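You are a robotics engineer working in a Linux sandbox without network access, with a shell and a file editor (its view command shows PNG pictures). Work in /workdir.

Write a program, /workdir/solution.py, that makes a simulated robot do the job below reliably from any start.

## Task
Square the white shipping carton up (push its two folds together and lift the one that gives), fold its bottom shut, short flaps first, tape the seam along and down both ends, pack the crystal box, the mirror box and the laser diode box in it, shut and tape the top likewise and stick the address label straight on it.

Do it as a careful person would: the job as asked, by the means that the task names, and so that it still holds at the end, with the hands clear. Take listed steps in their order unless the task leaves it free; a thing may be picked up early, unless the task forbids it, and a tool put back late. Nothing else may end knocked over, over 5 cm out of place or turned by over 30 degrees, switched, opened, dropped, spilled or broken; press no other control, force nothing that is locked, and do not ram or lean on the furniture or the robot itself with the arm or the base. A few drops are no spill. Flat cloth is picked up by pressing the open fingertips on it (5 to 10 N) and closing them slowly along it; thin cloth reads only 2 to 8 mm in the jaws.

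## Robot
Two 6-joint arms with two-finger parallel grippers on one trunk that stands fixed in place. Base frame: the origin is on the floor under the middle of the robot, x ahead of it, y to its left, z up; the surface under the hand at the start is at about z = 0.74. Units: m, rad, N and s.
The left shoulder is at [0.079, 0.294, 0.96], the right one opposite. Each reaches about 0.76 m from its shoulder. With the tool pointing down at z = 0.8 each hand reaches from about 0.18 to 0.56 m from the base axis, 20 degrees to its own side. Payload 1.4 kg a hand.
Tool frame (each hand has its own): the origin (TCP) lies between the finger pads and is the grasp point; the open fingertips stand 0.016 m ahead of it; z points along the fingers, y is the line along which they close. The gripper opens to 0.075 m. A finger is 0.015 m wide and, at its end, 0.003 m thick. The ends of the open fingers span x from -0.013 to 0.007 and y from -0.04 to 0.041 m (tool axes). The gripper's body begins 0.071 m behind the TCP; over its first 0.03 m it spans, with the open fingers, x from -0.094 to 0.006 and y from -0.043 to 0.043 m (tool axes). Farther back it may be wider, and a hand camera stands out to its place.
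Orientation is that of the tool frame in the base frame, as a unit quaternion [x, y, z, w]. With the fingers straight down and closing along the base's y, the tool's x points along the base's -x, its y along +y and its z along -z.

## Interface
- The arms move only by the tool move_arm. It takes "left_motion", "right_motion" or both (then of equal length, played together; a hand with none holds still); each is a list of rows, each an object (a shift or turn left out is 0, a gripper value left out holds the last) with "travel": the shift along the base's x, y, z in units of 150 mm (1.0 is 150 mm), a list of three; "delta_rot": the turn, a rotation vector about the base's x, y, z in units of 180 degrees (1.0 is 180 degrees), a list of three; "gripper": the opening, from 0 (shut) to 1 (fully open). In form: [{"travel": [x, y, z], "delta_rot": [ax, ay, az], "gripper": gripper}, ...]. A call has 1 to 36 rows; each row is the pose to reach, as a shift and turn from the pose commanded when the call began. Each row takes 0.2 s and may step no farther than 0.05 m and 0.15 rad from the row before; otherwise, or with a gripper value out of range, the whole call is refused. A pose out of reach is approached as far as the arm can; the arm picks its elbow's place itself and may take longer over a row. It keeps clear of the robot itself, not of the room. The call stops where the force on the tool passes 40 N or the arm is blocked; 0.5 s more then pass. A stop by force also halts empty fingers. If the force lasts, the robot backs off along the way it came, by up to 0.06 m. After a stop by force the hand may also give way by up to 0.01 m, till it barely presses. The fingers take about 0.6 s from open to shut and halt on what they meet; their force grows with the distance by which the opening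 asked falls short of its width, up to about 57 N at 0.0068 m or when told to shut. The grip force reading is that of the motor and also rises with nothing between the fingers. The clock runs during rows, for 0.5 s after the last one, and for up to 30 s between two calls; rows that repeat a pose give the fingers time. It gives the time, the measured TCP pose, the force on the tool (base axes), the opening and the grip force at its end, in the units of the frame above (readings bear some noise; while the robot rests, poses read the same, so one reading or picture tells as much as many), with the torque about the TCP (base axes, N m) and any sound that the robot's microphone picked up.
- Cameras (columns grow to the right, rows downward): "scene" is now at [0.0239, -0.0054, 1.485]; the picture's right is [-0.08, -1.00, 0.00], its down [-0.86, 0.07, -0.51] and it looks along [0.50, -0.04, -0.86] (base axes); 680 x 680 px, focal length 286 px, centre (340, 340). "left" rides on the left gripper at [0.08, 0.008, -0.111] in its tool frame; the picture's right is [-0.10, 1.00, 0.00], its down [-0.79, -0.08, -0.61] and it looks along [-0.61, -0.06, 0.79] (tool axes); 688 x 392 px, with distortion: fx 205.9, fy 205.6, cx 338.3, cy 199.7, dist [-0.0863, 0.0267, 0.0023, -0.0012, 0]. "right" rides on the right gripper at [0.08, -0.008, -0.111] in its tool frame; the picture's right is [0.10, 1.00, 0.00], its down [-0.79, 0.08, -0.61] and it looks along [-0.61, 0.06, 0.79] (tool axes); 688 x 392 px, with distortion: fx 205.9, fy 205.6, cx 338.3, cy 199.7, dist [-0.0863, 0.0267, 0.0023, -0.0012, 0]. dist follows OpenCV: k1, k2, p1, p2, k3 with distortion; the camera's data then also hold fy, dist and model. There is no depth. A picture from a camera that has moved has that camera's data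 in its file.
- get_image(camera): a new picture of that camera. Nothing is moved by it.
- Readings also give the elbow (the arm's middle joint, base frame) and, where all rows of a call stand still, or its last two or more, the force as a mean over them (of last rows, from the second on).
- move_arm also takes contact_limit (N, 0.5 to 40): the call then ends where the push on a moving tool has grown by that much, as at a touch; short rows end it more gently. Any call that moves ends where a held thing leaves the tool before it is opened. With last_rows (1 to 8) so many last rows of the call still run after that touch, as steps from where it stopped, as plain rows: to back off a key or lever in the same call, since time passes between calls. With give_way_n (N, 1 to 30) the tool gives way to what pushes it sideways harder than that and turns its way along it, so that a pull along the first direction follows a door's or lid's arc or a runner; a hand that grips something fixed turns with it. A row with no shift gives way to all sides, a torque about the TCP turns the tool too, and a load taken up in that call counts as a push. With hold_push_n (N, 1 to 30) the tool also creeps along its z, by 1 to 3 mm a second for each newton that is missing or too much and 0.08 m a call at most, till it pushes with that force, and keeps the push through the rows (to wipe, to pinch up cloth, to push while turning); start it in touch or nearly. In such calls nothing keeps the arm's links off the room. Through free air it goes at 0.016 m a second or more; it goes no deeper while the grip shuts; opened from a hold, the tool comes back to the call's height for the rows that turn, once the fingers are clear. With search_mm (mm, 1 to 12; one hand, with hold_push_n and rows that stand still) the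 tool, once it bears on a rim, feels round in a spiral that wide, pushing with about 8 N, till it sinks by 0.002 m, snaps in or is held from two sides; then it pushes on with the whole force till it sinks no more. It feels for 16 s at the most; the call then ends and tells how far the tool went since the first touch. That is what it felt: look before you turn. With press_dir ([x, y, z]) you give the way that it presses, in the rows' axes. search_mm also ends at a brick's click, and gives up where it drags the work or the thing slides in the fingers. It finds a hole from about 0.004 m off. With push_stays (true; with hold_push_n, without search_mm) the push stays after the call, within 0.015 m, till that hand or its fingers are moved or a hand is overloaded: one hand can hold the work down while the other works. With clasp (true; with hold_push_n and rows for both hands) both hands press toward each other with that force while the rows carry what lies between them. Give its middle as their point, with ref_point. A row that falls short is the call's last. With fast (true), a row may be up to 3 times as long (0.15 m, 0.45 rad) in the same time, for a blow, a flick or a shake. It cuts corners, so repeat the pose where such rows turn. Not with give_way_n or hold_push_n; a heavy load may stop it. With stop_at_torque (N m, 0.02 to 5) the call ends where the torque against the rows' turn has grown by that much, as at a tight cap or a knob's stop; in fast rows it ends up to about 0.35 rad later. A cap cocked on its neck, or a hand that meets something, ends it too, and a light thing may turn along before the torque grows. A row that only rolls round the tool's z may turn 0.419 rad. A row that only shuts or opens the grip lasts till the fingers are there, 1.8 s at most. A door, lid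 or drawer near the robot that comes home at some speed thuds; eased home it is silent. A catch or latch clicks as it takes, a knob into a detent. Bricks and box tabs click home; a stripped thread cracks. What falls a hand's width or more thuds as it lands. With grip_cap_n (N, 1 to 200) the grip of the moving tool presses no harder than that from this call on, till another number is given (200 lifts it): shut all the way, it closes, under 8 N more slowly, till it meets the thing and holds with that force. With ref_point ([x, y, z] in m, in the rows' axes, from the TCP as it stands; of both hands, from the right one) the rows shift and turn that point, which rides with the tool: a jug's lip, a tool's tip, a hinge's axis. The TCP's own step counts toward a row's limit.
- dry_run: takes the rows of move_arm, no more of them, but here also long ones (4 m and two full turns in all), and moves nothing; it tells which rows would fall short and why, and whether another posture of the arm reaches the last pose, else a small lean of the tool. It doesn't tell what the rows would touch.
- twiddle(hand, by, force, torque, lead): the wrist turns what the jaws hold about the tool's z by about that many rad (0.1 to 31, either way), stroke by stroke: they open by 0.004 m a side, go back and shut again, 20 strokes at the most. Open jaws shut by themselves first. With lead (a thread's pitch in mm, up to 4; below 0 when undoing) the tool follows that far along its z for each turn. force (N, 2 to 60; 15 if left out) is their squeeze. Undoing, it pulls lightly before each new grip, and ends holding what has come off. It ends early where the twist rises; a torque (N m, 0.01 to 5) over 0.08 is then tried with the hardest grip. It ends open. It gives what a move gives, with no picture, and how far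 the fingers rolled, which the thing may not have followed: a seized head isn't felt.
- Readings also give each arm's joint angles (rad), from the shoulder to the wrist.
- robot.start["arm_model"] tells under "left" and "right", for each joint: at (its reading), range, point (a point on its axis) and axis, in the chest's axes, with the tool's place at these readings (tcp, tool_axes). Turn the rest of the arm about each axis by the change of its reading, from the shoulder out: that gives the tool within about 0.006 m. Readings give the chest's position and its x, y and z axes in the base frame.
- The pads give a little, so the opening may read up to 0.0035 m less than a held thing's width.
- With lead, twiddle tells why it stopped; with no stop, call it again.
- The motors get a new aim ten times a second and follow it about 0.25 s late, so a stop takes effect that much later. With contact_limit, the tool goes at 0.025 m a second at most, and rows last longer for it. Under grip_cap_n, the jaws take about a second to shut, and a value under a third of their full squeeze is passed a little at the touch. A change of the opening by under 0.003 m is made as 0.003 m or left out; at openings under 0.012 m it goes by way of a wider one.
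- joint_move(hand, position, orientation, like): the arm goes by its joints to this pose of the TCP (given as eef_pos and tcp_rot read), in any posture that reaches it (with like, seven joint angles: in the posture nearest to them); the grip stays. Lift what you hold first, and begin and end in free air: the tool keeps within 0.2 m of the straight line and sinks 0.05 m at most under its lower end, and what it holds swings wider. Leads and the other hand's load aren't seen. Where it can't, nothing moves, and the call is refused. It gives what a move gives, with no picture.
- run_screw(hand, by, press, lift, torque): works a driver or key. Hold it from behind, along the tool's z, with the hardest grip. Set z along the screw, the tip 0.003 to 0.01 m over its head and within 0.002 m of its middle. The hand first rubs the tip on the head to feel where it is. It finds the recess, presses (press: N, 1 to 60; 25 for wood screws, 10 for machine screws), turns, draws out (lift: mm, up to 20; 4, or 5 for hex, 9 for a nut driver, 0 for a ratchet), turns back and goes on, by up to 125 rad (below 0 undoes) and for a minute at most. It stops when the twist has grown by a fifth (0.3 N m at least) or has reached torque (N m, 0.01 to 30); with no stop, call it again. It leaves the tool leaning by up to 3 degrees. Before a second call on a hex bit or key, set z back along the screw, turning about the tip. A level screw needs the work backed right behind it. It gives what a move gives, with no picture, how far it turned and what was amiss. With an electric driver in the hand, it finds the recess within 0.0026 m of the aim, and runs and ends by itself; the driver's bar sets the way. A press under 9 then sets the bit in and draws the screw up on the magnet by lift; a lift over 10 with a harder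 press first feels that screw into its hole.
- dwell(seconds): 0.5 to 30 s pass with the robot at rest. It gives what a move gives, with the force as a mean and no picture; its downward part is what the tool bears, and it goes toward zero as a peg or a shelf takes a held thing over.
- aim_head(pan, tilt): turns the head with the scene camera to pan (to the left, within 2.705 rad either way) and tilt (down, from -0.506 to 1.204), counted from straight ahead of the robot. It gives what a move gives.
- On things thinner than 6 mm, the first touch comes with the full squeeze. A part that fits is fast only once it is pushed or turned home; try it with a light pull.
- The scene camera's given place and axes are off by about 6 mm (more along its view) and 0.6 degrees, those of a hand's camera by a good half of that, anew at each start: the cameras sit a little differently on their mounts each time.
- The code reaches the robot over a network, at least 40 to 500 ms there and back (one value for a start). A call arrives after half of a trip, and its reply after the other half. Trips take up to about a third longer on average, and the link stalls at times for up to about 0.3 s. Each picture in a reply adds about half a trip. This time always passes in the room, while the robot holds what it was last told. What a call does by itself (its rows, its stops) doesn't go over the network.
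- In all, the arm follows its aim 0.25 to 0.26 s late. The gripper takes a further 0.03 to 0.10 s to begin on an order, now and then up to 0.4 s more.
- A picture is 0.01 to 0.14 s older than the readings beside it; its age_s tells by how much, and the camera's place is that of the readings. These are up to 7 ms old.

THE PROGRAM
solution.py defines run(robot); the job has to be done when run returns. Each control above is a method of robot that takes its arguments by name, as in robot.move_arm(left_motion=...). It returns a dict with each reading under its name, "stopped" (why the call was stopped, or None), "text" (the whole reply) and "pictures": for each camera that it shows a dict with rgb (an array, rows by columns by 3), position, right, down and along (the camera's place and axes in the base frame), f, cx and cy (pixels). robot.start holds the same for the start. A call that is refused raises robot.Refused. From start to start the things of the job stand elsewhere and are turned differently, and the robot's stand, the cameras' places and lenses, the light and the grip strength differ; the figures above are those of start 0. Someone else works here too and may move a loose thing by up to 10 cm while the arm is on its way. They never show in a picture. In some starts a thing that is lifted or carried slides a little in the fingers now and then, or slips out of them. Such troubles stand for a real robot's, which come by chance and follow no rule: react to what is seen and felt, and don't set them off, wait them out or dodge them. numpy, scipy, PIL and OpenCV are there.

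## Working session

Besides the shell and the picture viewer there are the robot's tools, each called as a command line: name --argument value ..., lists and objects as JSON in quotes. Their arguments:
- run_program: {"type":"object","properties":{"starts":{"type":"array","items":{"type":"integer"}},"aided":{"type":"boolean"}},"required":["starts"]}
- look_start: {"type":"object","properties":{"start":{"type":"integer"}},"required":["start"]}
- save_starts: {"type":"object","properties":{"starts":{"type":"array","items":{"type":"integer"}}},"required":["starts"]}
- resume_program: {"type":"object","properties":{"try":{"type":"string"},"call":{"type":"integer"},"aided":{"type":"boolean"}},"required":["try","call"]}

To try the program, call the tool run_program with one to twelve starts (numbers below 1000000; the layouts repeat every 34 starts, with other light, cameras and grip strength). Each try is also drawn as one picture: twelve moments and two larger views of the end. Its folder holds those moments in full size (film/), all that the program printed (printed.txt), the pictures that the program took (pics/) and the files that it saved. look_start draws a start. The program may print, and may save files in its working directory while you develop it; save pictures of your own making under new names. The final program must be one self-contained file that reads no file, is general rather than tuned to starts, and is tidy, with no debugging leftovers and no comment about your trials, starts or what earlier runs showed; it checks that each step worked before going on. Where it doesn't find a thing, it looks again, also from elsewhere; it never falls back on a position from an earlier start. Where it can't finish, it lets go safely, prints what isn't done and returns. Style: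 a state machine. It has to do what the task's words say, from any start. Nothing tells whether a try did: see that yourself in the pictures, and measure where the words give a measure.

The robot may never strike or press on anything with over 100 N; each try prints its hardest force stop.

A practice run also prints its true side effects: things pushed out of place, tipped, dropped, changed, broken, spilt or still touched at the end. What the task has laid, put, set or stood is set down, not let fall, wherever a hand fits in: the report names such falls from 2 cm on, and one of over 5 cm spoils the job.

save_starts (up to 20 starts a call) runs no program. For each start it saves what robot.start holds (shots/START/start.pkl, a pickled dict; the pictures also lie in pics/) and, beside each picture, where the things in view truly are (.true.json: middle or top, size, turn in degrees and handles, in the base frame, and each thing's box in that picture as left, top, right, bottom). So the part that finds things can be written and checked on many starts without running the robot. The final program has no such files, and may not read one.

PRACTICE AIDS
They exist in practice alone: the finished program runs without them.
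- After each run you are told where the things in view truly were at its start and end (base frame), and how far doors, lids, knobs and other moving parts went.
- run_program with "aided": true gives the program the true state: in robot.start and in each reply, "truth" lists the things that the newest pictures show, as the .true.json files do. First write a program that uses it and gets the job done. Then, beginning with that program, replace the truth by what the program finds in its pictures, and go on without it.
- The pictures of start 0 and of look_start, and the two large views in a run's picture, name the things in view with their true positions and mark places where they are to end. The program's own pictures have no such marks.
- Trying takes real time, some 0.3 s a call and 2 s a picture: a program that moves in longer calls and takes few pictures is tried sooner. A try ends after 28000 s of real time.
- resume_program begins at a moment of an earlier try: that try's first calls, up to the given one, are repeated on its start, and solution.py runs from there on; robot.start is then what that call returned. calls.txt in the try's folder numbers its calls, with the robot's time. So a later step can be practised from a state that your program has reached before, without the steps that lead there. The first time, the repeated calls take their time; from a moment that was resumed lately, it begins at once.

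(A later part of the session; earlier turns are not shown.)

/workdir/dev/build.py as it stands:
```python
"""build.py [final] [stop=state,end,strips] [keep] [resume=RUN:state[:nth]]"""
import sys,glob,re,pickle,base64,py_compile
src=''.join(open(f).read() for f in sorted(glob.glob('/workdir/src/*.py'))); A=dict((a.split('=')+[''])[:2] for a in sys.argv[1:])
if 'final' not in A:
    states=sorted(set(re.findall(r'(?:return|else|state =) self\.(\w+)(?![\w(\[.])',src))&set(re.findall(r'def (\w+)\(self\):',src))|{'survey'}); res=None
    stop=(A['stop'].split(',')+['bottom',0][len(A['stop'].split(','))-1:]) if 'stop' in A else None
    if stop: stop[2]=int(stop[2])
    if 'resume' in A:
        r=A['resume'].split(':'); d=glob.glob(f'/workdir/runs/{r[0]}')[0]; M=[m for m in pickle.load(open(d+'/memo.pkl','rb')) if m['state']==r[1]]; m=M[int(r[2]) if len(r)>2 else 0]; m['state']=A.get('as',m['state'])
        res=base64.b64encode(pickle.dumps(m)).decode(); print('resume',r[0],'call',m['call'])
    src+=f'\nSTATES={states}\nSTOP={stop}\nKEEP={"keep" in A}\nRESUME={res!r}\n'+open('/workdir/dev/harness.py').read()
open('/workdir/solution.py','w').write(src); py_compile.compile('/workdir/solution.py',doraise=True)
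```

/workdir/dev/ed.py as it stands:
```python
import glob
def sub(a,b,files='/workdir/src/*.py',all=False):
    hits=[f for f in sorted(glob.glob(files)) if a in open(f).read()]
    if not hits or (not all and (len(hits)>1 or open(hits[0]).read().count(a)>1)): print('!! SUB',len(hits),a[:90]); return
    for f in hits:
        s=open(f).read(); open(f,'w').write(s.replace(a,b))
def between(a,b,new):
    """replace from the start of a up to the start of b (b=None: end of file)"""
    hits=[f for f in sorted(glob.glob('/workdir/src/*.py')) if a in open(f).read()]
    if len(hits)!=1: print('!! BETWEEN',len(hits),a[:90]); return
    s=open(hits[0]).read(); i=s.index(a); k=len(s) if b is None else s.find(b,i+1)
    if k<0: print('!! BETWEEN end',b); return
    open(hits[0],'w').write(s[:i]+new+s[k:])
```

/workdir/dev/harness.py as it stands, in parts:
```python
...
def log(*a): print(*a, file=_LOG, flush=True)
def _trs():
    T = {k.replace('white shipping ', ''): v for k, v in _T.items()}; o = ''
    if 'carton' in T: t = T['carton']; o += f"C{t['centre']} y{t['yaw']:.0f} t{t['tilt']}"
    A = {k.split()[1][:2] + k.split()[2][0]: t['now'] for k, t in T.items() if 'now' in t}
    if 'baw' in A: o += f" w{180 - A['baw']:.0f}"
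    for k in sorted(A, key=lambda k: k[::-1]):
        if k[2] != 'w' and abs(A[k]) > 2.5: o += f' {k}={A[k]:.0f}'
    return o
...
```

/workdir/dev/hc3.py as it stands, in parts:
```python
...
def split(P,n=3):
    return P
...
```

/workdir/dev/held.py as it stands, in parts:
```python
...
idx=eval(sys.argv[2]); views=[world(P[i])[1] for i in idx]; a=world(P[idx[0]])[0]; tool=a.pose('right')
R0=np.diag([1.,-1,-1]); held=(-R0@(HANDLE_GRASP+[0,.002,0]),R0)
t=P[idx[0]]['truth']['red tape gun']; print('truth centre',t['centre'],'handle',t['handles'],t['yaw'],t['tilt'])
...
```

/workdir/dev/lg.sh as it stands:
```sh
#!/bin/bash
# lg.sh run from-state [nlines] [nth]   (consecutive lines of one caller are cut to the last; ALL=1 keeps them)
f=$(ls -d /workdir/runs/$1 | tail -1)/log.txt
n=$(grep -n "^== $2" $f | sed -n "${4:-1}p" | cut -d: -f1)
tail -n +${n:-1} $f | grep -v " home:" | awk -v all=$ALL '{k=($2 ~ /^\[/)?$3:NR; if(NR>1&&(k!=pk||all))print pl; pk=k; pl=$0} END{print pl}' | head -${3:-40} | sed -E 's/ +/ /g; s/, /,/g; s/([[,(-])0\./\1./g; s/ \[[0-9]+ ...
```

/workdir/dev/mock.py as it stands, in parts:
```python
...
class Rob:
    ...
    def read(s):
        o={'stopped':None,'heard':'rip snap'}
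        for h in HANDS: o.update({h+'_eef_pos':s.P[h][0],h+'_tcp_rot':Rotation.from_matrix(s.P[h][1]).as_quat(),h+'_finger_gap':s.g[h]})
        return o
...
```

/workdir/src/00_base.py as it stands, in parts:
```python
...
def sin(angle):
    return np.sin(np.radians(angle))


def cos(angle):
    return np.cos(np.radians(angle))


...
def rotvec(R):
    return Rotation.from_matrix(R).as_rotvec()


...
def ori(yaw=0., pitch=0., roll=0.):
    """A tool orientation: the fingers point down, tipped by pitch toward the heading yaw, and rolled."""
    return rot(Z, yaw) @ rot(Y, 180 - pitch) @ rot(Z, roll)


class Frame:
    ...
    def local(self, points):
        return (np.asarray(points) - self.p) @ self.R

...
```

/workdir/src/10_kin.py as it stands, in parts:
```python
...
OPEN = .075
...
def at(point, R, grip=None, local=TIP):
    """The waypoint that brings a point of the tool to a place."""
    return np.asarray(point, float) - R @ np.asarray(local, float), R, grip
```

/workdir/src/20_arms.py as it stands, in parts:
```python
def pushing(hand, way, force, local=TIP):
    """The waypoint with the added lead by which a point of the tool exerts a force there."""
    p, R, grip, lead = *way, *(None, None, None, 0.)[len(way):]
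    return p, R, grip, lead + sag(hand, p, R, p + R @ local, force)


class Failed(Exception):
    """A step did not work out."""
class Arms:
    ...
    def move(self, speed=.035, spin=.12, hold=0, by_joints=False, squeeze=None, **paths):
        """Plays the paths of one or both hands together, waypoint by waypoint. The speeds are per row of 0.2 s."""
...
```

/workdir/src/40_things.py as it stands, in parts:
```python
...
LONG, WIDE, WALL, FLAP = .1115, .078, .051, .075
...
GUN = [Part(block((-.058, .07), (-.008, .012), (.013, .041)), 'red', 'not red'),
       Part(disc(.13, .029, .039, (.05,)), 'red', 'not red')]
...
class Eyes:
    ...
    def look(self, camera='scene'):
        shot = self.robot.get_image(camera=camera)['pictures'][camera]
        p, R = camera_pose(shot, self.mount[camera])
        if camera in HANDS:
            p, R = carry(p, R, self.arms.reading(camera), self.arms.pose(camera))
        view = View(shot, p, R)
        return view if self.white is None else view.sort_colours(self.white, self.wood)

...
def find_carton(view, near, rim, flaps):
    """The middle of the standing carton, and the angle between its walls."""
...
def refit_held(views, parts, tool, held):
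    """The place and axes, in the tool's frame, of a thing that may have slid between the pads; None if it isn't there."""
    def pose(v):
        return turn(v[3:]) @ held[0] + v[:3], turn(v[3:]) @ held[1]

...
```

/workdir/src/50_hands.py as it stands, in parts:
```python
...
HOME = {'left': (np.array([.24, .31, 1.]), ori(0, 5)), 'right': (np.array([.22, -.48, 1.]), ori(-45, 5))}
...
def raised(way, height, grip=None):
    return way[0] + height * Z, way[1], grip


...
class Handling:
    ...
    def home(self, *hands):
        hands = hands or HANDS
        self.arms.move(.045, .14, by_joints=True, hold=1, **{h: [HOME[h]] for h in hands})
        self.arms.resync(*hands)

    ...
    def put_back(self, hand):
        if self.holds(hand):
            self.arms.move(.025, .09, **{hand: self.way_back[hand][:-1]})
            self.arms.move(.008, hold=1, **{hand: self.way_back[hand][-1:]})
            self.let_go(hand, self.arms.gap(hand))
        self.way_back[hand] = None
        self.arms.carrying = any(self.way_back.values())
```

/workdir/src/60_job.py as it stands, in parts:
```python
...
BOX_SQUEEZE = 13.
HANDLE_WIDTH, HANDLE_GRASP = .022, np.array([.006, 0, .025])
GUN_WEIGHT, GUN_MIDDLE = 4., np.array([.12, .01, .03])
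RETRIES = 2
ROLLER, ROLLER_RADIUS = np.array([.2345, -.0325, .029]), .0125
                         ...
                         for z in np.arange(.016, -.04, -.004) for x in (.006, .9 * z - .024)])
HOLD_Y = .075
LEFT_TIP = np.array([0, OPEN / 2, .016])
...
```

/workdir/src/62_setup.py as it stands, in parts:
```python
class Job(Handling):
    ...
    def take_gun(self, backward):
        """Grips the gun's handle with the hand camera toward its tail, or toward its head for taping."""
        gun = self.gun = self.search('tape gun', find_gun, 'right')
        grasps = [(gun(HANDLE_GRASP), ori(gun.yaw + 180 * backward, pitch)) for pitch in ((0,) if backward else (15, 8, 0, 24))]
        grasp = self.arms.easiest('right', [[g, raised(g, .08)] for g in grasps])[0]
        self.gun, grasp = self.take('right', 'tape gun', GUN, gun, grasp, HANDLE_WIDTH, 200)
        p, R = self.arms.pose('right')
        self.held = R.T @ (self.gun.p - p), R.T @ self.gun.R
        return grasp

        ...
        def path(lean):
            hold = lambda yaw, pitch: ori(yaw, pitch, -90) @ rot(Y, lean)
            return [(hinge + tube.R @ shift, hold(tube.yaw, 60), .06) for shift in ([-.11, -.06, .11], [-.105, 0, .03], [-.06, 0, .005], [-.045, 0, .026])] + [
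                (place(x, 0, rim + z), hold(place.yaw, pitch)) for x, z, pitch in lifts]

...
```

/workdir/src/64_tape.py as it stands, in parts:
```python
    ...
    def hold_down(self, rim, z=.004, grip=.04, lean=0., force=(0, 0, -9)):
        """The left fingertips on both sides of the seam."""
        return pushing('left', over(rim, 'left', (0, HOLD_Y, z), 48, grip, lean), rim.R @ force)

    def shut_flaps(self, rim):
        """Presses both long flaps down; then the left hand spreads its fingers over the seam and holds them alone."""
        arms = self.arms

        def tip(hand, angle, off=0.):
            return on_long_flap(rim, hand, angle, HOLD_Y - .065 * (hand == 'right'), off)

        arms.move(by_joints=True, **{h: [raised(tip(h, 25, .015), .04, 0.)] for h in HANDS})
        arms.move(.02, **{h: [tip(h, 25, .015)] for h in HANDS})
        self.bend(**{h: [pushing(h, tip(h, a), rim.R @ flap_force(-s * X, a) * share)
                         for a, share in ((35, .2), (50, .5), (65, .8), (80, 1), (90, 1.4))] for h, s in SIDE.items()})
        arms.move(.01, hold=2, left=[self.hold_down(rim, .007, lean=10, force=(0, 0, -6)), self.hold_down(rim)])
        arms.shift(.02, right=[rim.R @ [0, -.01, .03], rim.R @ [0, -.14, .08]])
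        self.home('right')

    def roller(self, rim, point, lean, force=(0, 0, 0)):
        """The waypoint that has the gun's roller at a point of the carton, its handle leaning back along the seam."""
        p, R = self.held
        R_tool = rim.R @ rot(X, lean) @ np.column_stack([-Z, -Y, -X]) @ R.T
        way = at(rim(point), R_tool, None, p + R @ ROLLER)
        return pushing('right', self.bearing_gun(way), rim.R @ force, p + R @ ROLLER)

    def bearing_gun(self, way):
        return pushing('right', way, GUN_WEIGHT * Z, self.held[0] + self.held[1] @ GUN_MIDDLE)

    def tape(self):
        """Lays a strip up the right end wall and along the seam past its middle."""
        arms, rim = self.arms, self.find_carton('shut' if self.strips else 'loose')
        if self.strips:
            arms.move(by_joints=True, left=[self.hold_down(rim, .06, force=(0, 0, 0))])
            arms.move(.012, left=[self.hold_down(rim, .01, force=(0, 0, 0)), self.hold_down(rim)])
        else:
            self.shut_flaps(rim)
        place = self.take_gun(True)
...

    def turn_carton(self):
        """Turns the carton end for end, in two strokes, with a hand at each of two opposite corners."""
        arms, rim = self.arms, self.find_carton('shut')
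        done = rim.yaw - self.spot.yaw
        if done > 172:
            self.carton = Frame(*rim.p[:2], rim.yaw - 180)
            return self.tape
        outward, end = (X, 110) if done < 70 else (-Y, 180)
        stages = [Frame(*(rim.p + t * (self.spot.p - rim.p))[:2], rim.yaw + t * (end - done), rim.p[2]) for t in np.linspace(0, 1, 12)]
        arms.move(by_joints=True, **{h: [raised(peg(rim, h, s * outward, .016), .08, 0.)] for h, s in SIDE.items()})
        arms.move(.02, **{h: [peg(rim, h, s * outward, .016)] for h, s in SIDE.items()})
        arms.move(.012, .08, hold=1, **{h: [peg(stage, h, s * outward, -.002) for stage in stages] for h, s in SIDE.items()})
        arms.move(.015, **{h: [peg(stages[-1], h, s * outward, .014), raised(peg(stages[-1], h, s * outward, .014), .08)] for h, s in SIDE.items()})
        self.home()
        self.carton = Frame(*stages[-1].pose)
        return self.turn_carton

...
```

View /workdir/pics/a.png

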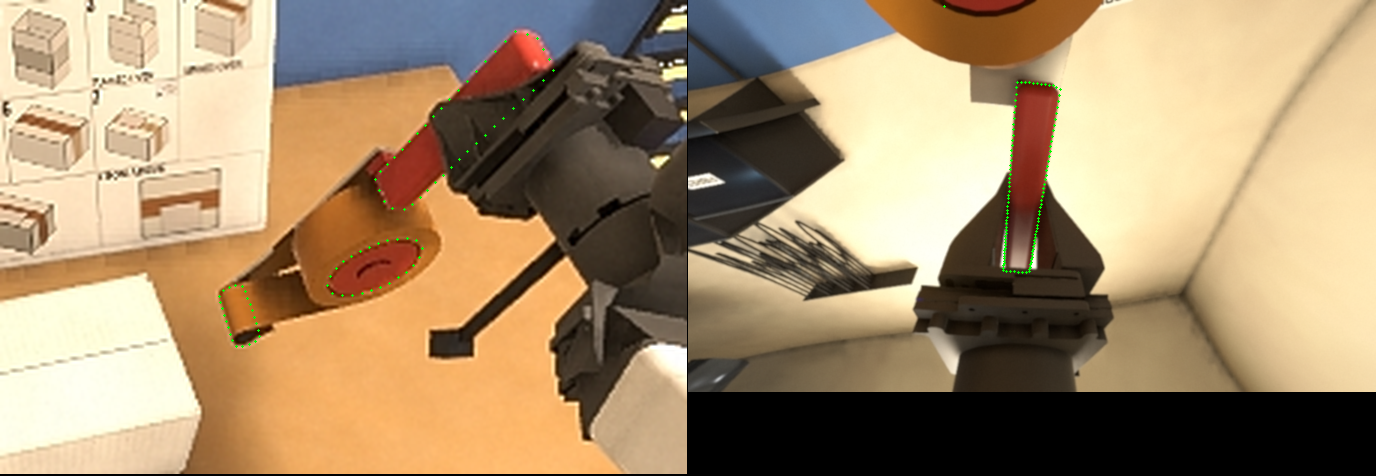

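```bash
cd /workdir; cat > /tmp/e.py <<'EOF'
import sys; sys.path.insert(0,'dev')
from ed import *
sub("GUN_WEIGHT, GUN_MIDDLE = 4., np.array([.12, .01, .03])","GUN_WEIGHT, GUN_MIDDLE = 3.5, np.array([.13, .01, .03])")
between("    def tape(self):", "    def turn_carton(self):", '''    def sight_gun(self):
        self.held = refit_held([self.eyes.look(), self.eyes.look('right')], GUN, self.arms.pose('right'), self.held)
        log('    held', self.held and (np.round(self.held[0] * 1e3), np.round(np.degrees(rotvec(self.held[1] @ np.diag([1, -1, -1]))), 1)))
        if self.held is None:
            raise Failed('the tape gun is not in the hand')

    def roll(self, rim, inward, points, lean):
        """Feels for a face with the roller, presses it on, and rolls it through the points, steering out what it misses them by."""
        arms, shift, depth = self.arms, np.zeros(3), -.012
        steps = [(points[0], force) for force in (0, 0, 1.5, 2, 3.5, ROLLING_FORCE)] + [(point, ROLLING_FORCE) for point in points[1:]]
        for point, force in steps + [(points[-1], 0)]:
            point = np.array(point) + depth * inward
            arms.move(.008, .05, right=[self.roller(rim, point + shift, lean, force * inward)],
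                      left=[self.hold_down(rim, force=-9 * Z - .6 * force * inward * Y)])
            miss = rim.local(arms.point('right', self.held[0] + self.held[1] @ ROLLER)) - point
            if force:
                depth += miss @ inward
                miss -= miss @ inward * inward
            shift = np.clip(shift - (.6 if force else 1) * miss, -.03, .03)
            log('    roll', np.round(point * 1e3), force, np.round(miss * 1e3), np.round(depth * 1e3), np.round(shift * 1e3), arms.heard)
            if np.linalg.norm(miss) > .035 or depth > .03:
                raise Failed('the roller has left its track')
        arms.move(.012, .05, right=[self.roller(rim, points[-1] + shift - .014 * inward, lean)])

    def tape(self):
        """Lays a strip up the right end wall and along the seam past its middle."""
        arms, rim = self.arms, self.find_carton('shut' if self.strips else 'loose')
        if self.strips:
            arms.move(by_joints=True, left=[self.hold_down(rim, .06, force=(0, 0, 0))])
            arms.move(.012, left=[self.hold_down(rim, .01, force=(0, 0, 0)), self.hold_down(rim)])
        else:
            self.shut_flaps(rim)
        place = self.take_gun(True)
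        via = [self.bearing_gun(way) for way in (raised(place, .03), raised(place, .15), (self.spot(.05, -.345, .29), ori(self.spot.yaw + 40, 40)))]
        rim = self.find_carton('shut')
        arms.move(.015, right=via[:1])
        self.way_back['right'] = via[::-1] + [place]
        arms.move(.03, .11, hold=1, right=via[1:] + [self.roller(rim, (0, -.16, -.05), 18)])
        self.sight_gun()
        wall, top = -LONG - ROLLER_RADIUS, .004 + ROLLER_RADIUS
        self.roll(rim, Y, [(0, wall, z) for z in (-.058, -.045, -.032, -.02, -.009)], 18)
        arms.move(.012, .05, right=[self.roller(rim, (0, wall - .01, top + .012), 14), self.roller(rim, (0, -.098, top + .012), 8)])
        self.sight_gun()
        self.roll(rim, -Z, [(0, y, top) for y in (-.098, -.082, -.064, -.046, -.028, -.01, .008, .02)], 8)
        arms.move(.02, .08, right=[self.roller(rim, (0, 0, .13), 15)])
        arms.move(.025, .09, right=[self.roller(rim, (0, -.19, .06), 18)])
        self.eyes.look()
        self.put_back('right')
        arms.shift(.02, left=[.03 * Z, rim.R @ [0, .08, .08]])
        arms.move(by_joints=True, right=[(rim(-.01, -.2, .03), rim.R @ ori(75, 30), OPEN)], left=[HOME['left']])
        self.eyes.look('right')
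        self.home()
        self.strips += 1
        return self.turn_carton if self.strips == 1 else self.tip_over

''')
sub("HOLD_Y = .075","HOLD_Y, ROLLING_FORCE = .075, 5.5")
sub("""        p, R = self.arms.pose('right')
        self.held = R.T @ (self.gun.p - p), R.T @ self.gun.R
""","""        R = grasp[1].T @ self.gun.R
        self.held = -R @ HANDLE_GRASP, R
""")
sub("HANDLE_WIDTH, HANDLE_GRASP = .022, np.array([.006, 0, .025])","HANDLE_WIDTH, HANDLE_GRASP = .022, np.array([.006, .002, .025])")
s=open('/workdir/dev/harness.py').read()
s=s.replace("""    if 'baw' in A:""","""    if 'carton right wall' in T and 'carton' in T and abs(T['carton right wall']['centre'][2] - t['centre'][2]) > .001: o += f" rz{T['carton right wall']['centre'][2]}"
    if 'baw' in A:""")
open('/workdir/dev/harness.py','w').write(s)
EOF
python3 /tmp/e.py; sed -i 's/HANDLE_GRASP+\[0,.002,0\]/HANDLE_GRASP/' dev/held.py; python3 dev/build.py keep resume=079_start20:tape stop=tip_over
```

```text
resume 079_start20 call 167
```

resume_program --try "079_start20" --call 167 --aided true

```text
start 20: the program ran to its end; ended at 576 s after 105 calls; force stops 0; side effects: none; picture: runs/082_start20/film.png
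truly, at the start (base frame, m): white shipping carton middle [0.41, -0.111, 0.742], turned -88.0 degrees; crystal box middle [0.315, 0.209, 0.757], turned 171.0 degrees; white shipping carton inside top [0.365, -0.113, 0.818], turned -88.0 degrees; mirror box middle [0.371, 0.118, 0.757], turned -10.0 degrees; laser diode box middle [0.462, 0.199, 0.755], turned 42.0 degrees; address label middle [0.578, 0.125, 0.815], turned -105.0 degrees; white shipping carton front bottom flap middle [0.321, -0.114, 0.742], turned to 0.0 degrees (shut 90.0, open 0.0); white shipping carton left bottom flap middle [0.324, -0.079, 0.748], turned to 0.0 degrees (shut 90.0, open 0.0); white shipping carton back bottom flap middle [0.326, -0.264, 0.751], turned to 0.0 degrees (shut 90.0, open 0.0); white shipping carton left wall middle [0.409, -0.076, 0.748], turned to 2.0 degrees (shut 90.0, open 0.0); white shipping carton back wall middle [0.415, -0.261, 0.751], turned to 178.0 degrees (shut 90.0, open 0.0); white shipping carton left top flap middle [0.493, -0.073, 0.748], turned to 0.0 degrees (shut 90.0, open 0.0); white shipping carton front top flap middle [0.498, -0.108, 0.742], turned to 0.0 degrees (shut 90.0, open 0.0); white shipping carton back top flap middle [0.503, -0.258, 0.751], turned to 0.0 degrees (shut 90.0, open 0.0); label feeder middle [0.604, 0.119, 0.777], turned -105.0 degrees
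truly, at the end (base frame, m): white shipping carton middle [0.304, 0.108, 0.866], turned -79.0 degrees; crystal box middle [0.296, 0.269, 0.757], turned 175.0 degrees; mirror box middle [0.349, 0.258, 0.757], turned 11.0 degrees; address label middle [0.578, 0.125, 0.815], turned -105.0 degrees; white shipping carton left bottom flap middle [0.365, 0.196, 0.915], turned to 87.1 degrees (shut 90.0, open 0.0); white shipping carton left wall middle [0.358, 0.233, 0.866], turned to 89.9 degrees (shut 90.0, open 0.0); white shipping carton front bottom flap middle [0.333, 0.114, 0.941], turned to 52.0 degrees (shut 90.0, open 0.0); white shipping carton left top flap middle [0.358, 0.232, 0.782], turned to 1.4 degrees (shut 90.0, open 0.0); white shipping carton back bottom flap middle [0.425, 0.132, 0.941], turned to 52.0 degrees (shut 90.0, open 0.0); red tape gun middle [0.371, -0.549, 0.769], turned -113.0 degrees; white shipping carton front top flap middle [0.305, 0.108, 0.778], turned to 0.9 degrees (shut 90.0, open 0.0); white shipping carton back wall middle [0.455, 0.138, 0.866], turned to 90.1 degrees (shut 90.0, open 0.0); white shipping carton right bottom flap middle [0.394, 0.051, 0.915], turned to 87.1 degrees (shut 90.0, open 0.0); white shipping carton right wall middle [0.401, 0.014, 0.866], turned to 89.9 degrees (shut 90.0, open 0.0)
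truly, parts that move: white shipping carton front bottom flap turns from 90 (shut) to 0 (open) degrees: 0 at the start, 0 to 90.3 on the way, 52 at the end; white shipping carton left bottom flap turns from 90 (shut) to 0 (open) degrees: 0 at the start, 0 to 90 on the way, 87.1 at the end; white shipping carton back bottom flap turns from 90 (shut) to 0 (open) degrees: 0 at the start, 0 to 90.3 on the way, 52 at the end; white shipping carton left wall turns from 90 (shut) to 0 (open) degrees: 2 at the start, 2 to 90.2 on the way, 89.9 at the end; white shipping carton back wall turns from 90 (shut) to 0 (open) degrees: 178 at the start, 89.8 to 178 on the way, 90.1 at the end; white shipping carton left top flap turns from 90 (shut) to 0 (open) degrees: 0 at the start, 0 to 1.4 on the way, 1.4 at the end; white shipping carton front top flap turns from 90 (shut) to 0 (open) degrees: 0 at the start, 0 to 1.1 on the way, 0.9 at the end; white shipping carton back top flap turns from 90 (shut) to 0 (open) degrees: 0 at the start, 0 to 0.5 on the way, -0 at the end
tape: the roller has left its track
tape: the roller has left its track
tape: the roller has left its track
Not done: tape and all that follows it.
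```

```bash
cd /workdir; cat > dev/roll.sh <<'EOF'
#!/bin/bash
# roll.sh run [n]: the taping steps
f=$(ls -d /workdir/runs/$1 | tail -1)/log.txt
awk '/^    roll/{split(prev,a,"|"); print $0, "|", a[2]; next} /^    held|^!!|^==|thud|stopped/{print} {prev=$0}' $f | sed -E 's/ +/ /g; s/, /,/g; s/\. / /g; s/\.\]/]/g; s/\[ /[/g; s/\.0 / /g; s/([[,(-])0\./\1./g; s/ [a-z]{2}[bt]=(89|90|87|88)//g; s/ t90 w90//; s/ roll //; s/array//g' | head -${2:-40} | tail -n +${3:-1}
EOF
chmod +x dev/roll.sh; dev/roll.sh '082*' 66
```

```text
== tape bottom call 167 t 333 | 
 held (([-6.,2.,22]),([-1.3,.6,.6]))
[0 -136 -58] 0 [4 2 5] -12 [-4 -2 -5] | C[.336,-.087,.866] y-88
[0 -136 -58] 0 [-0 2 -1] -12 [-4 -3 -4] | C[.336,-.087,.866] y-88
[0 -136 -58] 1.5 [-3 0 1] -3 [-2 -3 -4] | C[.336,-.087,.866] y-88
[0 -127 -58] 2 [1 0 1] -1 [-3 -3 -5] | C[.336,-.087,.866] y-88 t90 rz0.867 w90
[0 -125 -58] 3.5 [0 0 4] 5 [-3 -3 -7] | C[.336,-.082,.87] y-88 t90 rz0.874 w90
[0 -119 -58] 5.5 [-17 0 15] 58 [8 -3 -16] | C[.332,-.03,.866] y-86
!! tape Failed('the roller has left its track')
== tape bottom call 202 t 413 | C[.332,-.028,.866] y-86 bab=52 frb=52
 held (([-7.,3.,21]),([-1.6,.6,.6]))
[0 -136 -58] 0 [5 3 6] -12 [-5 -3 -6] | C[.325,-.029,.866] y-86
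[0 -136 -58] 0 [-0 0 -2] -12 [-5 -3 -4] | C[.325,-.029,.866] y-86
[0 -136 -58] 1.5 [-4 0 1] -2 [-3 -3 -5] | C[.325,-.029,.866] y-86
[0 -126 -58] 2 [1 0 -0] 1 [-3 -3 -5] | C[.325,-.028,.867] y-86
[0 -123 -58] 3.5 [-1 0 8] 20 [-3 -3 -10] | C[.323,-.009,.866] y-86
[0 -104 -58] 5.5 [-6 0 25] 72 [1 -3 -25] | C[.321,.039,.866] y-82
!! tape Failed('the roller has left its track')
== tape bottom call 237 t 494 | C[.321,.039,.866] y-82 bab=52 frb=52
 held (([-7.,3.,23]),([-2.1,1.4,.2]))
[0 -136 -58] 0 [6 4 9] -12 [-6 -4 -9] | C[.315,.038,.866] y-82
[0 -136 -58] 0 [-1 0 -5] -12 [-5 -4 -4] | C[.315,.038,.866] y-82
[0 -136 -58] 1.5 [-2 0 2] -3 [-4 -4 -5] | C[.315,.038,.866] y-82
[0 -127 -58] 2 [1 0 1] -1 [-4 -4 -6] | C[.315,.038,.866] y-82
[0 -125 -58] 3.5 [-0 0 10] 18 [-4 -4 -12] | C[.313,.057,.866] y-81
[0 -106 -58] 5.5 [-5 0 27] 72 [-1 -4 -28] | C[.305,.108,.866] y-79
!! tape Failed('the roller has left its track')
```

```bash
cd /workdir; ALL=1 dev/lg.sh '082*' tape 40 | grep -v "^ roll" | sed -n '5,6p;16,28p' | sed 's/bab=90 leb=90 rib=90 frb=90//'
```

```text
 171 :1145 l e[-5,5,-1] F[1,-1,-8] g0 r e[-1,-6,-1] F[0,1,-7] g0 | C[.337,-.087,.866] y-88 t90 w90 
 172 :1231 l e[-5,8,-2] F[1,-2,-11] g40 | C[.336,-.087,.866] y-88 t90 w90 
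 183 :1282 r e[2,1,4] F[-3,0,3] g22 H[86,-15,-6] gf54 | C[.336,-.087,.866] y-88 t90 w90 
 held (array([-6.,2.,22.]),array([-1.3,.6,.6]))
 186 :1257 l e[-3,7,-2] F[0,-1,-10] g40 r e[2,0,4] F[-3,0,3] g22 H[86,-15,-6] gf54 | C[.336,-.087,.866] y-88 t90 w90 
 187 :1257 l e[-3,7,-2] F[0,-1,-10] g40 r e[2,1,3] F[-4,0,4] g22 H[86,-13,-5] gf54 | C[.336,-.087,.866] y-88 t90 w90 
 188 :1257 l e[-3,4,-2] F[0,-2,-10] g40 r e[1,6,1] F[-3,1,3] g22 H[86,-15,-6] gf54 | C[.336,-.087,.866] y-88 t90 w90 
 189 :1257 l e[-3,3,-2] F[0,-2,-10] g40 r e[1,1,3] F[-1,2,3] g22 H[85,-16,-6] gf54 | C[.336,-.087,.866] y-88 t90 rz0.867 w90 
 190 :1257 l e[-4,1,-1] F[1,-2,-9] g40 r e[1,3,5] F[-1,4,3] g22 H[84,-18,-5] gf54 | C[.336,-.082,.87] y-88 t90 rz0.874 w90 
 191 :1257 l e[-6,-4,-1] F[0,-2,-8] g40 r e[-2,25,3] a11 F[-1,2,3] g22 H[85,-16,-5] gf54 | C[.332,-.03,.866] y-86 t90 w90 
!! tape Failed('the roller has left its track')
 192 :827 r e[-5,-1,-33] a6 F[-1,0,3] g22 H[86,-15,-6] gf53 | C[.332,-.03,.866] y-86 t90 w90 
 193 :831 r e[-5,-1,-33] a6 F[-4,-1,4] g22 H[86,-13,-7] gf54 | C[.332,-.03,.866] y-86 t90 w90 
 194 :835 r e[-3,-4,3] F[0,-1,3] g22 H[89,-15,-1] gf54 | C[.332,-.03,.866] y-86 t90 w90 
 195 :836 r e[-2,1,3] F[0,-1,-2] g22 H[88,-16,-3] gf54 | C[.332,-.03,.866] y-86 t90 w90 
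```

```bash
cd /workdir; cat > /tmp/e.py <<'EOF'
import sys; sys.path.insert(0,'dev')
from ed import *
sub('''    def shut_flaps(self, rim):''','''    def brace(self, rim, off=0., force=(0, 0, 0)):
        """The left hand astride the carton's left edge: one fingertip on the top, the other behind the end wall."""
        middle = np.array([0, LONG - .03 * cos(36) + off, .004 - .03 * sin(36) + off])
        return pushing('left', at(rim(middle), rim.R @ ori(-90, 36, BRACE_ROLL), .06, [-.003, 0, .016]), rim.R @ force)

    def take_brace(self, rim):
        self.arms.move(by_joints=True, left=[self.brace(rim, .045)])
        self.arms.move(.012, left=[self.brace(rim, .005), self.brace(rim, 0, (0, -1, -8))])

    def shut_flaps(self, rim):''')
between("    def roll(self, rim, inward, points, lean):", "    def turn_carton(self):", '''    def roll(self, rim, inward, points, lean):
        """Feels for a face with the roller, presses it on, and rolls it through the points, steering out what it misses them by.

        Gives the waypoint at which the roller is off the face again.
        """
        arms, shift, depth = self.arms, np.zeros(3), -.012
        steps = [(points[0], force) for force in (0, 0, 1.5, 2, 3.5, ROLLING_FORCE)] + [(point, ROLLING_FORCE) for point in points[1:]]
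        for point, force in steps:
            point = np.array(point) + depth * inward
            against = {'left': [self.brace(rim, 0, (0, -1 - force, -8))]} if inward[1] else {}
            arms.move(.008, .05, right=[self.roller(rim, point + shift, lean, force * inward)], **against)
            miss = rim.local(arms.point('right', self.held[0] + self.held[1] @ ROLLER)) - point
            if force:
                depth += miss @ inward
                miss -= miss @ inward * inward
            shift = np.clip(shift - (.6 if force else 1) * miss, -.03, .03)
            log('    roll', np.round(point * 1e3), force, np.round(miss * 1e3), np.round(depth * 1e3), np.round(shift * 1e3), arms.heard)
            if np.linalg.norm(miss) > .035 or depth > .03:
                raise Failed('the roller has left its track')
        return self.roller(rim, point + shift - .02 * inward, lean)

    def tape(self):
        """Lays a strip from past the seam's middle to its right end and down that wall, and draws it off."""
        arms, rim = self.arms, self.find_carton('shut' if self.strips else 'loose')
        if self.strips:
            self.take_brace(rim)
        else:
            self.shut_flaps(rim)
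        place = self.take_gun(True)
        via = [self.bearing_gun(way) for way in (raised(place, .03), raised(place, .15), (self.spot(.05, -.345, .29), ori(self.spot.yaw + 40, 40)))]
        rim = self.find_carton('shut')
        arms.move(.015, right=via[:1])
        self.way_back['right'] = via[::-1] + [place]
        arms.move(.03, .11, hold=1, right=via[1:] + [self.roller(rim, (0, -.16, .05), 18), self.roller(rim, (0, -.04, .05), 10)])
        self.sight_gun()
        wall, top = -LONG - ROLLER_RADIUS, .004 + ROLLER_RADIUS
        off = self.roll(rim, -Z, [(0, y, top) for y in (.016, 0, -.017, -.034, -.051, -.068, -.085, -.099)], 8)
        if not self.strips:
            arms.shift(.02, left=[.02 * Z, rim.R @ [0, .04, .06]])
            self.take_brace(rim)
        arms.move(.012, .05, right=[off, self.roller(rim, (0, wall - .012, top + .01), 14), self.roller(rim, (0, wall - .014, -.01), 18)])
        self.sight_gun()
        off = self.roll(rim, Y, [(0, wall, z) for z in (-.012, -.026, -.04, -.054, -.062)], 18)
        arms.move(.012, .05, right=[off], left=[self.brace(rim, 0, (0, 0, -10))])
        arms.move(.02, .08, right=[self.roller(rim, (0, -.2, .04), 18)])
        self.eyes.look()
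        self.put_back('right')
        arms.move(.02, left=[self.brace(rim, .005), self.brace(rim, .045)])
        arms.move(by_joints=True, right=[(rim(-.01, -.2, .03), rim.R @ ori(75, 30), OPEN)], left=[HOME['left']])
        self.eyes.look('right')
        self.home()
        self.strips += 1
        return self.turn_carton if self.strips == 1 else self.tip_over

''')
sub("HOLD_Y, ROLLING_FORCE = .075, 5.5","HOLD_Y, ROLLING_FORCE, BRACE_ROLL = .075, 5.5, 90")
EOF
python3 /tmp/e.py; cat dev/mock.py | head -80
```

```text
"""kinematic check of states: mock.py state[,state..] [end] [dx dy dyaw]"""
import glob,sys
exec(''.join(open(f).read() for f in sorted(glob.glob('/workdir/src/[0-9]*.py'))))
def hand_points(g):
    P=[]
    for z in np.linspace(.016,-.071,9):
        t=np.interp(-z,[-.016,.02,.055,.071],[.003,.0095,.027,.027]); f=np.interp(-z,[-.016,.02,.071],[-.01,-.042,-.094])
        P+=[[x,s*(g/2+y),z] for x in np.linspace(f,.006,5) for s in (1,-1) for y in (0,t)]
    P+=[[x,y,z] for x in np.linspace(-.094,.006,6) for y in np.linspace(-.043,.043,5) for z in (-.071,-.1)]
    P+=[[-.044+.043*cos(a),.043*sin(a),z] for a in range(0,360,30) for z in np.arange(-.2,-.1,.02)]
    P+=[[x,y,z] for x in np.linspace(0,.095,6) for y in (-.02,.02) for z in (-.1,-.13)]
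    return np.array(P)
def arm_points(h,p,R,g):
    q=joints(h,p,R); A=turn(q[0]*Z); fore=q[1]+q[2]-ELBOW_SET; el=shoulder(h)+A@[.02+UPPER_ARM*np.sin(q[1]),0,UPPER_ARM*np.cos(q[1])]; w=el+A@[FOREARM*np.sin(fore),0,FOREARM*np.cos(fore)]; c=p-R@WRIST_TO_TCP
    B=[a+t*(b-a)+.035*d for a,b in ((el,w),(w,c)) for t in np.linspace(0,1,6) for d in np.r_[np.eye(3),-np.eye(3)]]
    if h=='right' and g==0 and HELD[0]: B=np.r_[B,p+(j.held[0]+GP@j.held[1].T)@R.T]
    return np.r_[p+hand_points(g)@R.T,B]
HELD=[0]; GP=np.r_[disc(.13,.029,.0525,(.005,.053)),disc(.2345,-.0325,.0125,(.005,.053)),block((-.058,.07),.011,(.013,.041))]
log=lambda *a:None
_tg,_lg=Job.take_gun,Job.let_go
def tg(s,*a): HELD[0]=0; o=_tg(s,*a); HELD[0]=1; return o
def lg(s,*a): HELD[0]=0; _lg(s,*a)
Job.take_gun,Job.let_go=tg,lg
def dist(P,f,c):
    L=f.local(P); d=np.maximum(c.min(0)-L,L-c.max(0)); return np.where(d.max(1)>0,np.linalg.norm(np.maximum(d,0),axis=1),d.max(1))
class Rob:
    Refused=KeyError
    def __init__(s):
        s.P={h:HOME[h] for h in HANDS}; s.g={h:OPEN for h in HANDS}; s.start=s.read(); s.rows=[]
    def read(s):
        o={'stopped':None,'heard':'rip snap'}
        for h in HANDS: o.update({h+'_eef_pos':s.P[h][0],h+'_tcp_rot':Rotation.from_matrix(s.P[h][1]).as_quat(),h+'_finger_gap':s.g[h]})
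        return o
    def dwell(s,**k): return s.read()
    def move_arm(s,**k):
        P0=dict(s.P)
        for i in range(max(len(k.get(h+'_motion',[])) for h in HANDS)):
            for h in HANDS:
                if h+'_motion' in k:
                    r=k[h+'_motion'][i]; s.P[h]=(P0[h][0]+.15*np.array(r['travel']),turn(np.pi*np.array(r['delta_rot']))@P0[h][1]); s.g[h]=r.get('gripper',s.g[h]/OPEN)*OPEN
            s.rows.append((dict(s.P),dict(s.g)))
        return s.read()
A=sys.argv; R_=Rob(); j=Job(R_); j.end=A[2] if len(A)>2 else 'bottom'; d=[float(v) for v in A[3:6]] or [0,0,0]
here=Frame(j.spot.p[0]+d[0],j.spot.p[1]+d[1],d[2]); j.carton=here; j.label=Frame(.45,.225,1); j.gun=j.gun_home=Frame(.4,-.46,-110)
j.boxes={n:Frame(.3+.1*i,.3,0) for i,n in enumerate(BOXES)}
import os
if os.environ.get('SET'): exec(os.environ['SET'])
if not os.environ.get('LEAD'): sag_=sag; pushing=lambda h,w,*a:w
SOL={}; OUT=[]; JN={}
def tube(): SOL['c']=(here,lying_parts(j.end=='top')[0].corners); return here,88.
def carton(flaps,**k):
    here=j.carton; SOL['c']=(here,block(WIDE,LONG,(0,RIM[j.end]+{'up':FLAP,'loose':.05,'shut':.004}[flaps]))); return here.raised(RIM[j.end])
j.holds=lambda h:j.way_back[h] is not None; j.arms.miss=lambda *a:0; j.find_tube=tube; j.find_carton=carton; j.check_hold=lambda *a:None
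j.search=lambda what,*a:{'flat carton':Frame(*here(0,-FLAT_SHIFT)[:2],here.yaw),'tape gun':j.gun,'address label':j.label}.get(what) or j.boxes[what]
j.eyes.look=lambda *a:None; refine=lambda v,p,f,*a:f
for f in glob.glob('/workdir/dev/mock_extra.py'): exec(open(f).read())
_mv=Arms.move
def mv(s,*a,**k):
    R_.rows=[]; _mv(s,*a,**k); f=sys._getframe(1)
    while not isinstance(f.f_locals.get('self'),Handling): f=f.f_back
    w=f'{f.f_code.co_name}:{f.f_lineno}'; o={}
    for h in HANDS:
        if h in k:
            pts=[arm_points(h,*P[h],g[h]) for P,g in R_.rows]; m=[s.margin(h,[P[h]]) for P,g in R_.rows[::2]]+[s.margin(h,[s.goal[h]])]
            c=[dist(x,*SOL['c']).min() for x in pts] if SOL else [1]
            Q=np.array([s.angles(h,*P[h]) for P,g in R_.rows]+[s.angles(h,*s.goal[h])]); D=np.r_[(Q-LIMITS[:,0]).min(0),(LIMITS[:,1]-Q).min(0)]; JN[w,h]=min(JN.get((w,h),(9,'')),(D.min(),['sw','li','el','pi','ya','ro'][D.argmin()%6]+'-+'[D.argmin()//6]))
            o[h]=[np.degrees(min(m)),1e3*min(c),1e3*c[-1],1e3*min(x[:,2].min() for x in pts)-740,1e3*min(dist(x,j.label,FEEDER_SHAPE).min() for x in pts)]
    P,g=R_.rows[-1]; a,b=(arm_points(h,*P[h],g[h])[::2] for h in HANDS); hh=np.linalg.norm(a[:,None]-b,axis=2).min()*1e3
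    if OUT and OUT[-1][0]==w:
        for h in o: OUT[-1][1][h]=np.minimum(OUT[-1][1].get(h,o[h]),o[h])
        OUT[-1][2]=min(hh,OUT[-1][2])
    else: OUT.append([w,o,hh])
Arms.move=mv
for st in A[1].split(','): getattr(j,st)()
print('margin, carton(min,end), table, feeder')
import os
for w,o,hh in OUT:
  if os.environ.get('ALL') or hh<40 or any(v[0]<12 or min(v[3:])<15 for v in o.values()): print(w,*[h[0]+str([int(min(x,99)) for x in v]).replace(' ','')+(JN[w,h][1] if v[0]<12 else '') for h,v in o.items()],f'hh{hh:.0f}' if hh<40 else '')
```

```bash
cd /workdir; cat > dev/mock_extra.py <<'EOF'
refit_held=lambda v,p,t,h:h
_push=j.arms.push; j.arms.push=lambda h,*a: np.array([0,0,-3.]) if a else _push(h)
EOF
sed -i "s/{'up':FLAP,/{'up':FLAP,'long ones up':FLAP,/" dev/mock.py; sed -i 's/if np.linalg.norm(miss) > .035 or depth > .03:/if np.linalg.norm(miss) > .035 or depth > .03:/' src/64_tape.py; for r in 90 -90; do echo R $r; SET="BRACE_ROLL=$r" python3 dev/mock.py tape bottom 0 .02 0 2>&1 | tail -12;  SET="BRACE_ROLL=$r" python3 dev/mock.py tape top .03 -.03 0 2>&1 | tail -12; done
```

```text
R 90
take:805 r[28,99,99,8,99] 
take:806 r[28,99,99,8,99] 
roll:1270 r[43,12,12,99,99] hh40
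take_brace:1226 l[-31,31,37,99,99]ro+ 
take_brace:1227 l[-24,-6,-6,99,99]ro+ 
roll:1270 l[-24,-6,-6,99,99]ro+ r[20,12,12,99,99] 
tape:1303 l[-24,-6,-6,99,99]ro+ r[20,22,32,99,99] 
put_back:836 r[28,99,99,4,99] 
let_go:818 r[28,99,99,8,99] 
tape:1307 l[-31,-1,37,99,99]ro+ 
tape:1308 l[6,46,99,99,99]ro+ r[25,64,64,99,99] 
home:777 l[10,99,99,99,99]pi+ r[12,80,99,99,99] 
take:805 r[28,99,99,8,99] 
take:806 r[28,99,99,8,99] 
roll:1270 r[30,12,12,99,99] hh40
take_brace:1226 l[-26,32,38,99,97]ro+ 
take_brace:1227 l[-20,-5,-5,68,99]ro+ 
roll:1270 l[-20,-5,-5,68,99]ro+ r[16,12,12,28,99] 
tape:1303 l[-20,-5,-5,68,99]ro+ r[17,22,32,28,99] 
put_back:836 r[28,99,99,4,99] 
let_go:818 r[28,99,99,8,99] 
tape:1307 l[-26,-1,38,73,99]ro+ 
tape:1308 l[6,50,99,99,69]ro+ r[28,64,64,99,99] 
home:777 l[10,99,99,99,99]pi+ r[12,79,99,99,99] 
R -90
margin, carton(min,end), table, feeder
shut_flaps:1236 l[11,42,47,99,99]pi+ r[10,43,47,99,99]pi+ 
shut_flaps:1241 r[2,-33,37,99,99]pi+ 
home:777 r[3,51,99,99,99]pi+ 
take:805 r[28,99,99,8,99] 
take:806 r[28,99,99,8,99] 
roll:1270 r[43,12,12,99,99] hh40
put_back:836 r[28,99,99,4,99] 
let_go:818 r[28,99,99,8,99] 
tape:1308 l[10,58,99,99,99]pi+ r[25,64,64,99,99] 
home:777 l[10,99,99,99,99]pi+ r[12,80,99,99,99] 
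margin, carton(min,end), table, feeder
shut_flaps:1241 r[7,-33,37,99,99]pi+ 
home:777 r[7,53,99,99,99]pi+ 
take:805 r[28,99,99,8,99] 
take:806 r[28,99,99,8,99] 
roll:1270 r[30,12,12,99,99] hh40
put_back:836 r[28,99,99,4,99] 
let_go:818 r[28,99,99,8,99] 
tape:1308 l[10,63,99,99,97]pi+ r[28,64,64,99,99] 
home:777 l[10,99,99,99,99]pi+ r[12,79,99,99,99] 
```

```bash
cd /workdir; cat > /tmp/e.py <<'EOF'
import sys; sys.path.insert(0,'dev')
from ed import *
sub("HOLD_Y, ROLLING_FORCE, BRACE_ROLL = .075, 5.5, 90","HOLD_Y, ROLLING_FORCE = .075, 5.5")
sub("BRACE_ROLL","-90")
EOF
python3 /tmp/e.py; python3 dev/build.py keep resume=079_start20:tape stop=tip_over
```

```text
resume 079_start20 call 167
```

resume_program --try "079_start20" --call 167 --aided true

```text
start 20: the program ran to its end; ended at 583 s after 122 calls; force stops 0; side effects: none; picture: runs/083_start20/film.png
truly, at the start (base frame, m): white shipping carton middle [0.41, -0.111, 0.742], turned -88.0 degrees; crystal box middle [0.315, 0.209, 0.757], turned 171.0 degrees; white shipping carton inside top [0.365, -0.113, 0.818], turned -88.0 degrees; mirror box middle [0.371, 0.118, 0.757], turned -10.0 degrees; laser diode box middle [0.462, 0.199, 0.755], turned 42.0 degrees; address label middle [0.578, 0.125, 0.815], turned -105.0 degrees; white shipping carton front bottom flap middle [0.321, -0.114, 0.742], turned to 0.0 degrees (shut 90.0, open 0.0); white shipping carton left bottom flap middle [0.324, -0.079, 0.748], turned to 0.0 degrees (shut 90.0, open 0.0); white shipping carton back bottom flap middle [0.326, -0.264, 0.751], turned to 0.0 degrees (shut 90.0, open 0.0); white shipping carton left wall middle [0.409, -0.076, 0.748], turned to 2.0 degrees (shut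 90.0, open 0.0); white shipping carton back wall middle [0.415, -0.261, 0.751], turned to 178.0 degrees (shut 90.0, open 0.0); white shipping carton left top flap middle [0.493, -0.073, 0.748], turned to 0.0 degrees (shut 90.0, open 0.0); white shipping carton front top flap middle [0.498, -0.108, 0.742], turned to 0.0 degrees (shut 90.0, open 0.0); white shipping carton back top flap middle [0.503, -0.258, 0.751], turned to 0.0 degrees (shut 90.0, open 0.0); label feeder middle [0.604, 0.119, 0.777], turned -105.0 degrees
truly, at the end (base frame, m): white shipping carton middle [0.492, -0.105, 0.866], turned 87.0 degrees; crystal box middle [0.315, 0.209, 0.757], turned 171.0 degrees; white shipping carton inside top [0.415, -0.101, 0.911], turned 87.0 degrees; mirror box middle [0.371, 0.118, 0.757], turned -10.0 degrees; laser diode box middle [0.462, 0.199, 0.755], turned 42.0 degrees; address label middle [0.578, 0.125, 0.815], turned -105.0 degrees; red tape gun middle [0.373, -0.551, 0.769], turned -112.0 degrees; white shipping carton left wall middle [0.409, -0.213, 0.866], turned to 90.3 degrees (shut 90.0, open 0.0); white shipping carton left bottom flap middle [0.411, -0.175, 0.913], turned to 90.0 degrees (shut 90.0, open 0.0); white shipping carton right wall middle [0.421, 0.01, 0.866], turned to 90.3 degrees (shut 90.0, open 0.0); white shipping carton right bottom flap middle [0.419, -0.028, 0.913], turned to 90.0 degrees (shut 90.0, open 0.0); white shipping carton left top flap middle [0.409, -0.212, 0.782], turned to 1.2 degrees (shut 90.0, open 0.0); white shipping carton back bottom flap middle [0.376, -0.1, 0.917], turned to 90.3 degrees (shut 90.0, open 0.0); white shipping carton back wall middle [0.338, -0.098, 0.866], turned to 89.7 degrees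 (shut 90.0, open 0.0)
truly, parts that move: white shipping carton front bottom flap turns from 90 (shut) to 0 (open) degrees: 0 at the start, 0 to 90.3 on the way, 90.1 at the end; white shipping carton left bottom flap turns from 90 (shut) to 0 (open) degrees: 0 at the start, 0 to 90 on the way, 90 at the end; white shipping carton back bottom flap turns from 90 (shut) to 0 (open) degrees: 0 at the start, 0 to 90.3 on the way, 90.3 at the end; white shipping carton left wall turns from 90 (shut) to 0 (open) degrees: 2 at the start, 2 to 90.3 on the way, 90.3 at the end; white shipping carton back wall turns from 90 (shut) to 0 (open) degrees: 178 at the start, 89.7 to 178 on the way, 89.7 at the end; white shipping carton left top flap turns from 90 (shut) to 0 (open) degrees: 0 at the start, 0 to 1.2 on the way, 1.2 at the end; white shipping carton front top flap turns from 90 (shut) to 0 (open) degrees: 0 at the start, 0 to 0.6 on the way, 0.4 at the end; white shipping carton back top flap turns from 90 (shut) to 0 (open) degrees: 0 at the start, 0 to 0.5 on the way, 0.2 at the end
Done.
```

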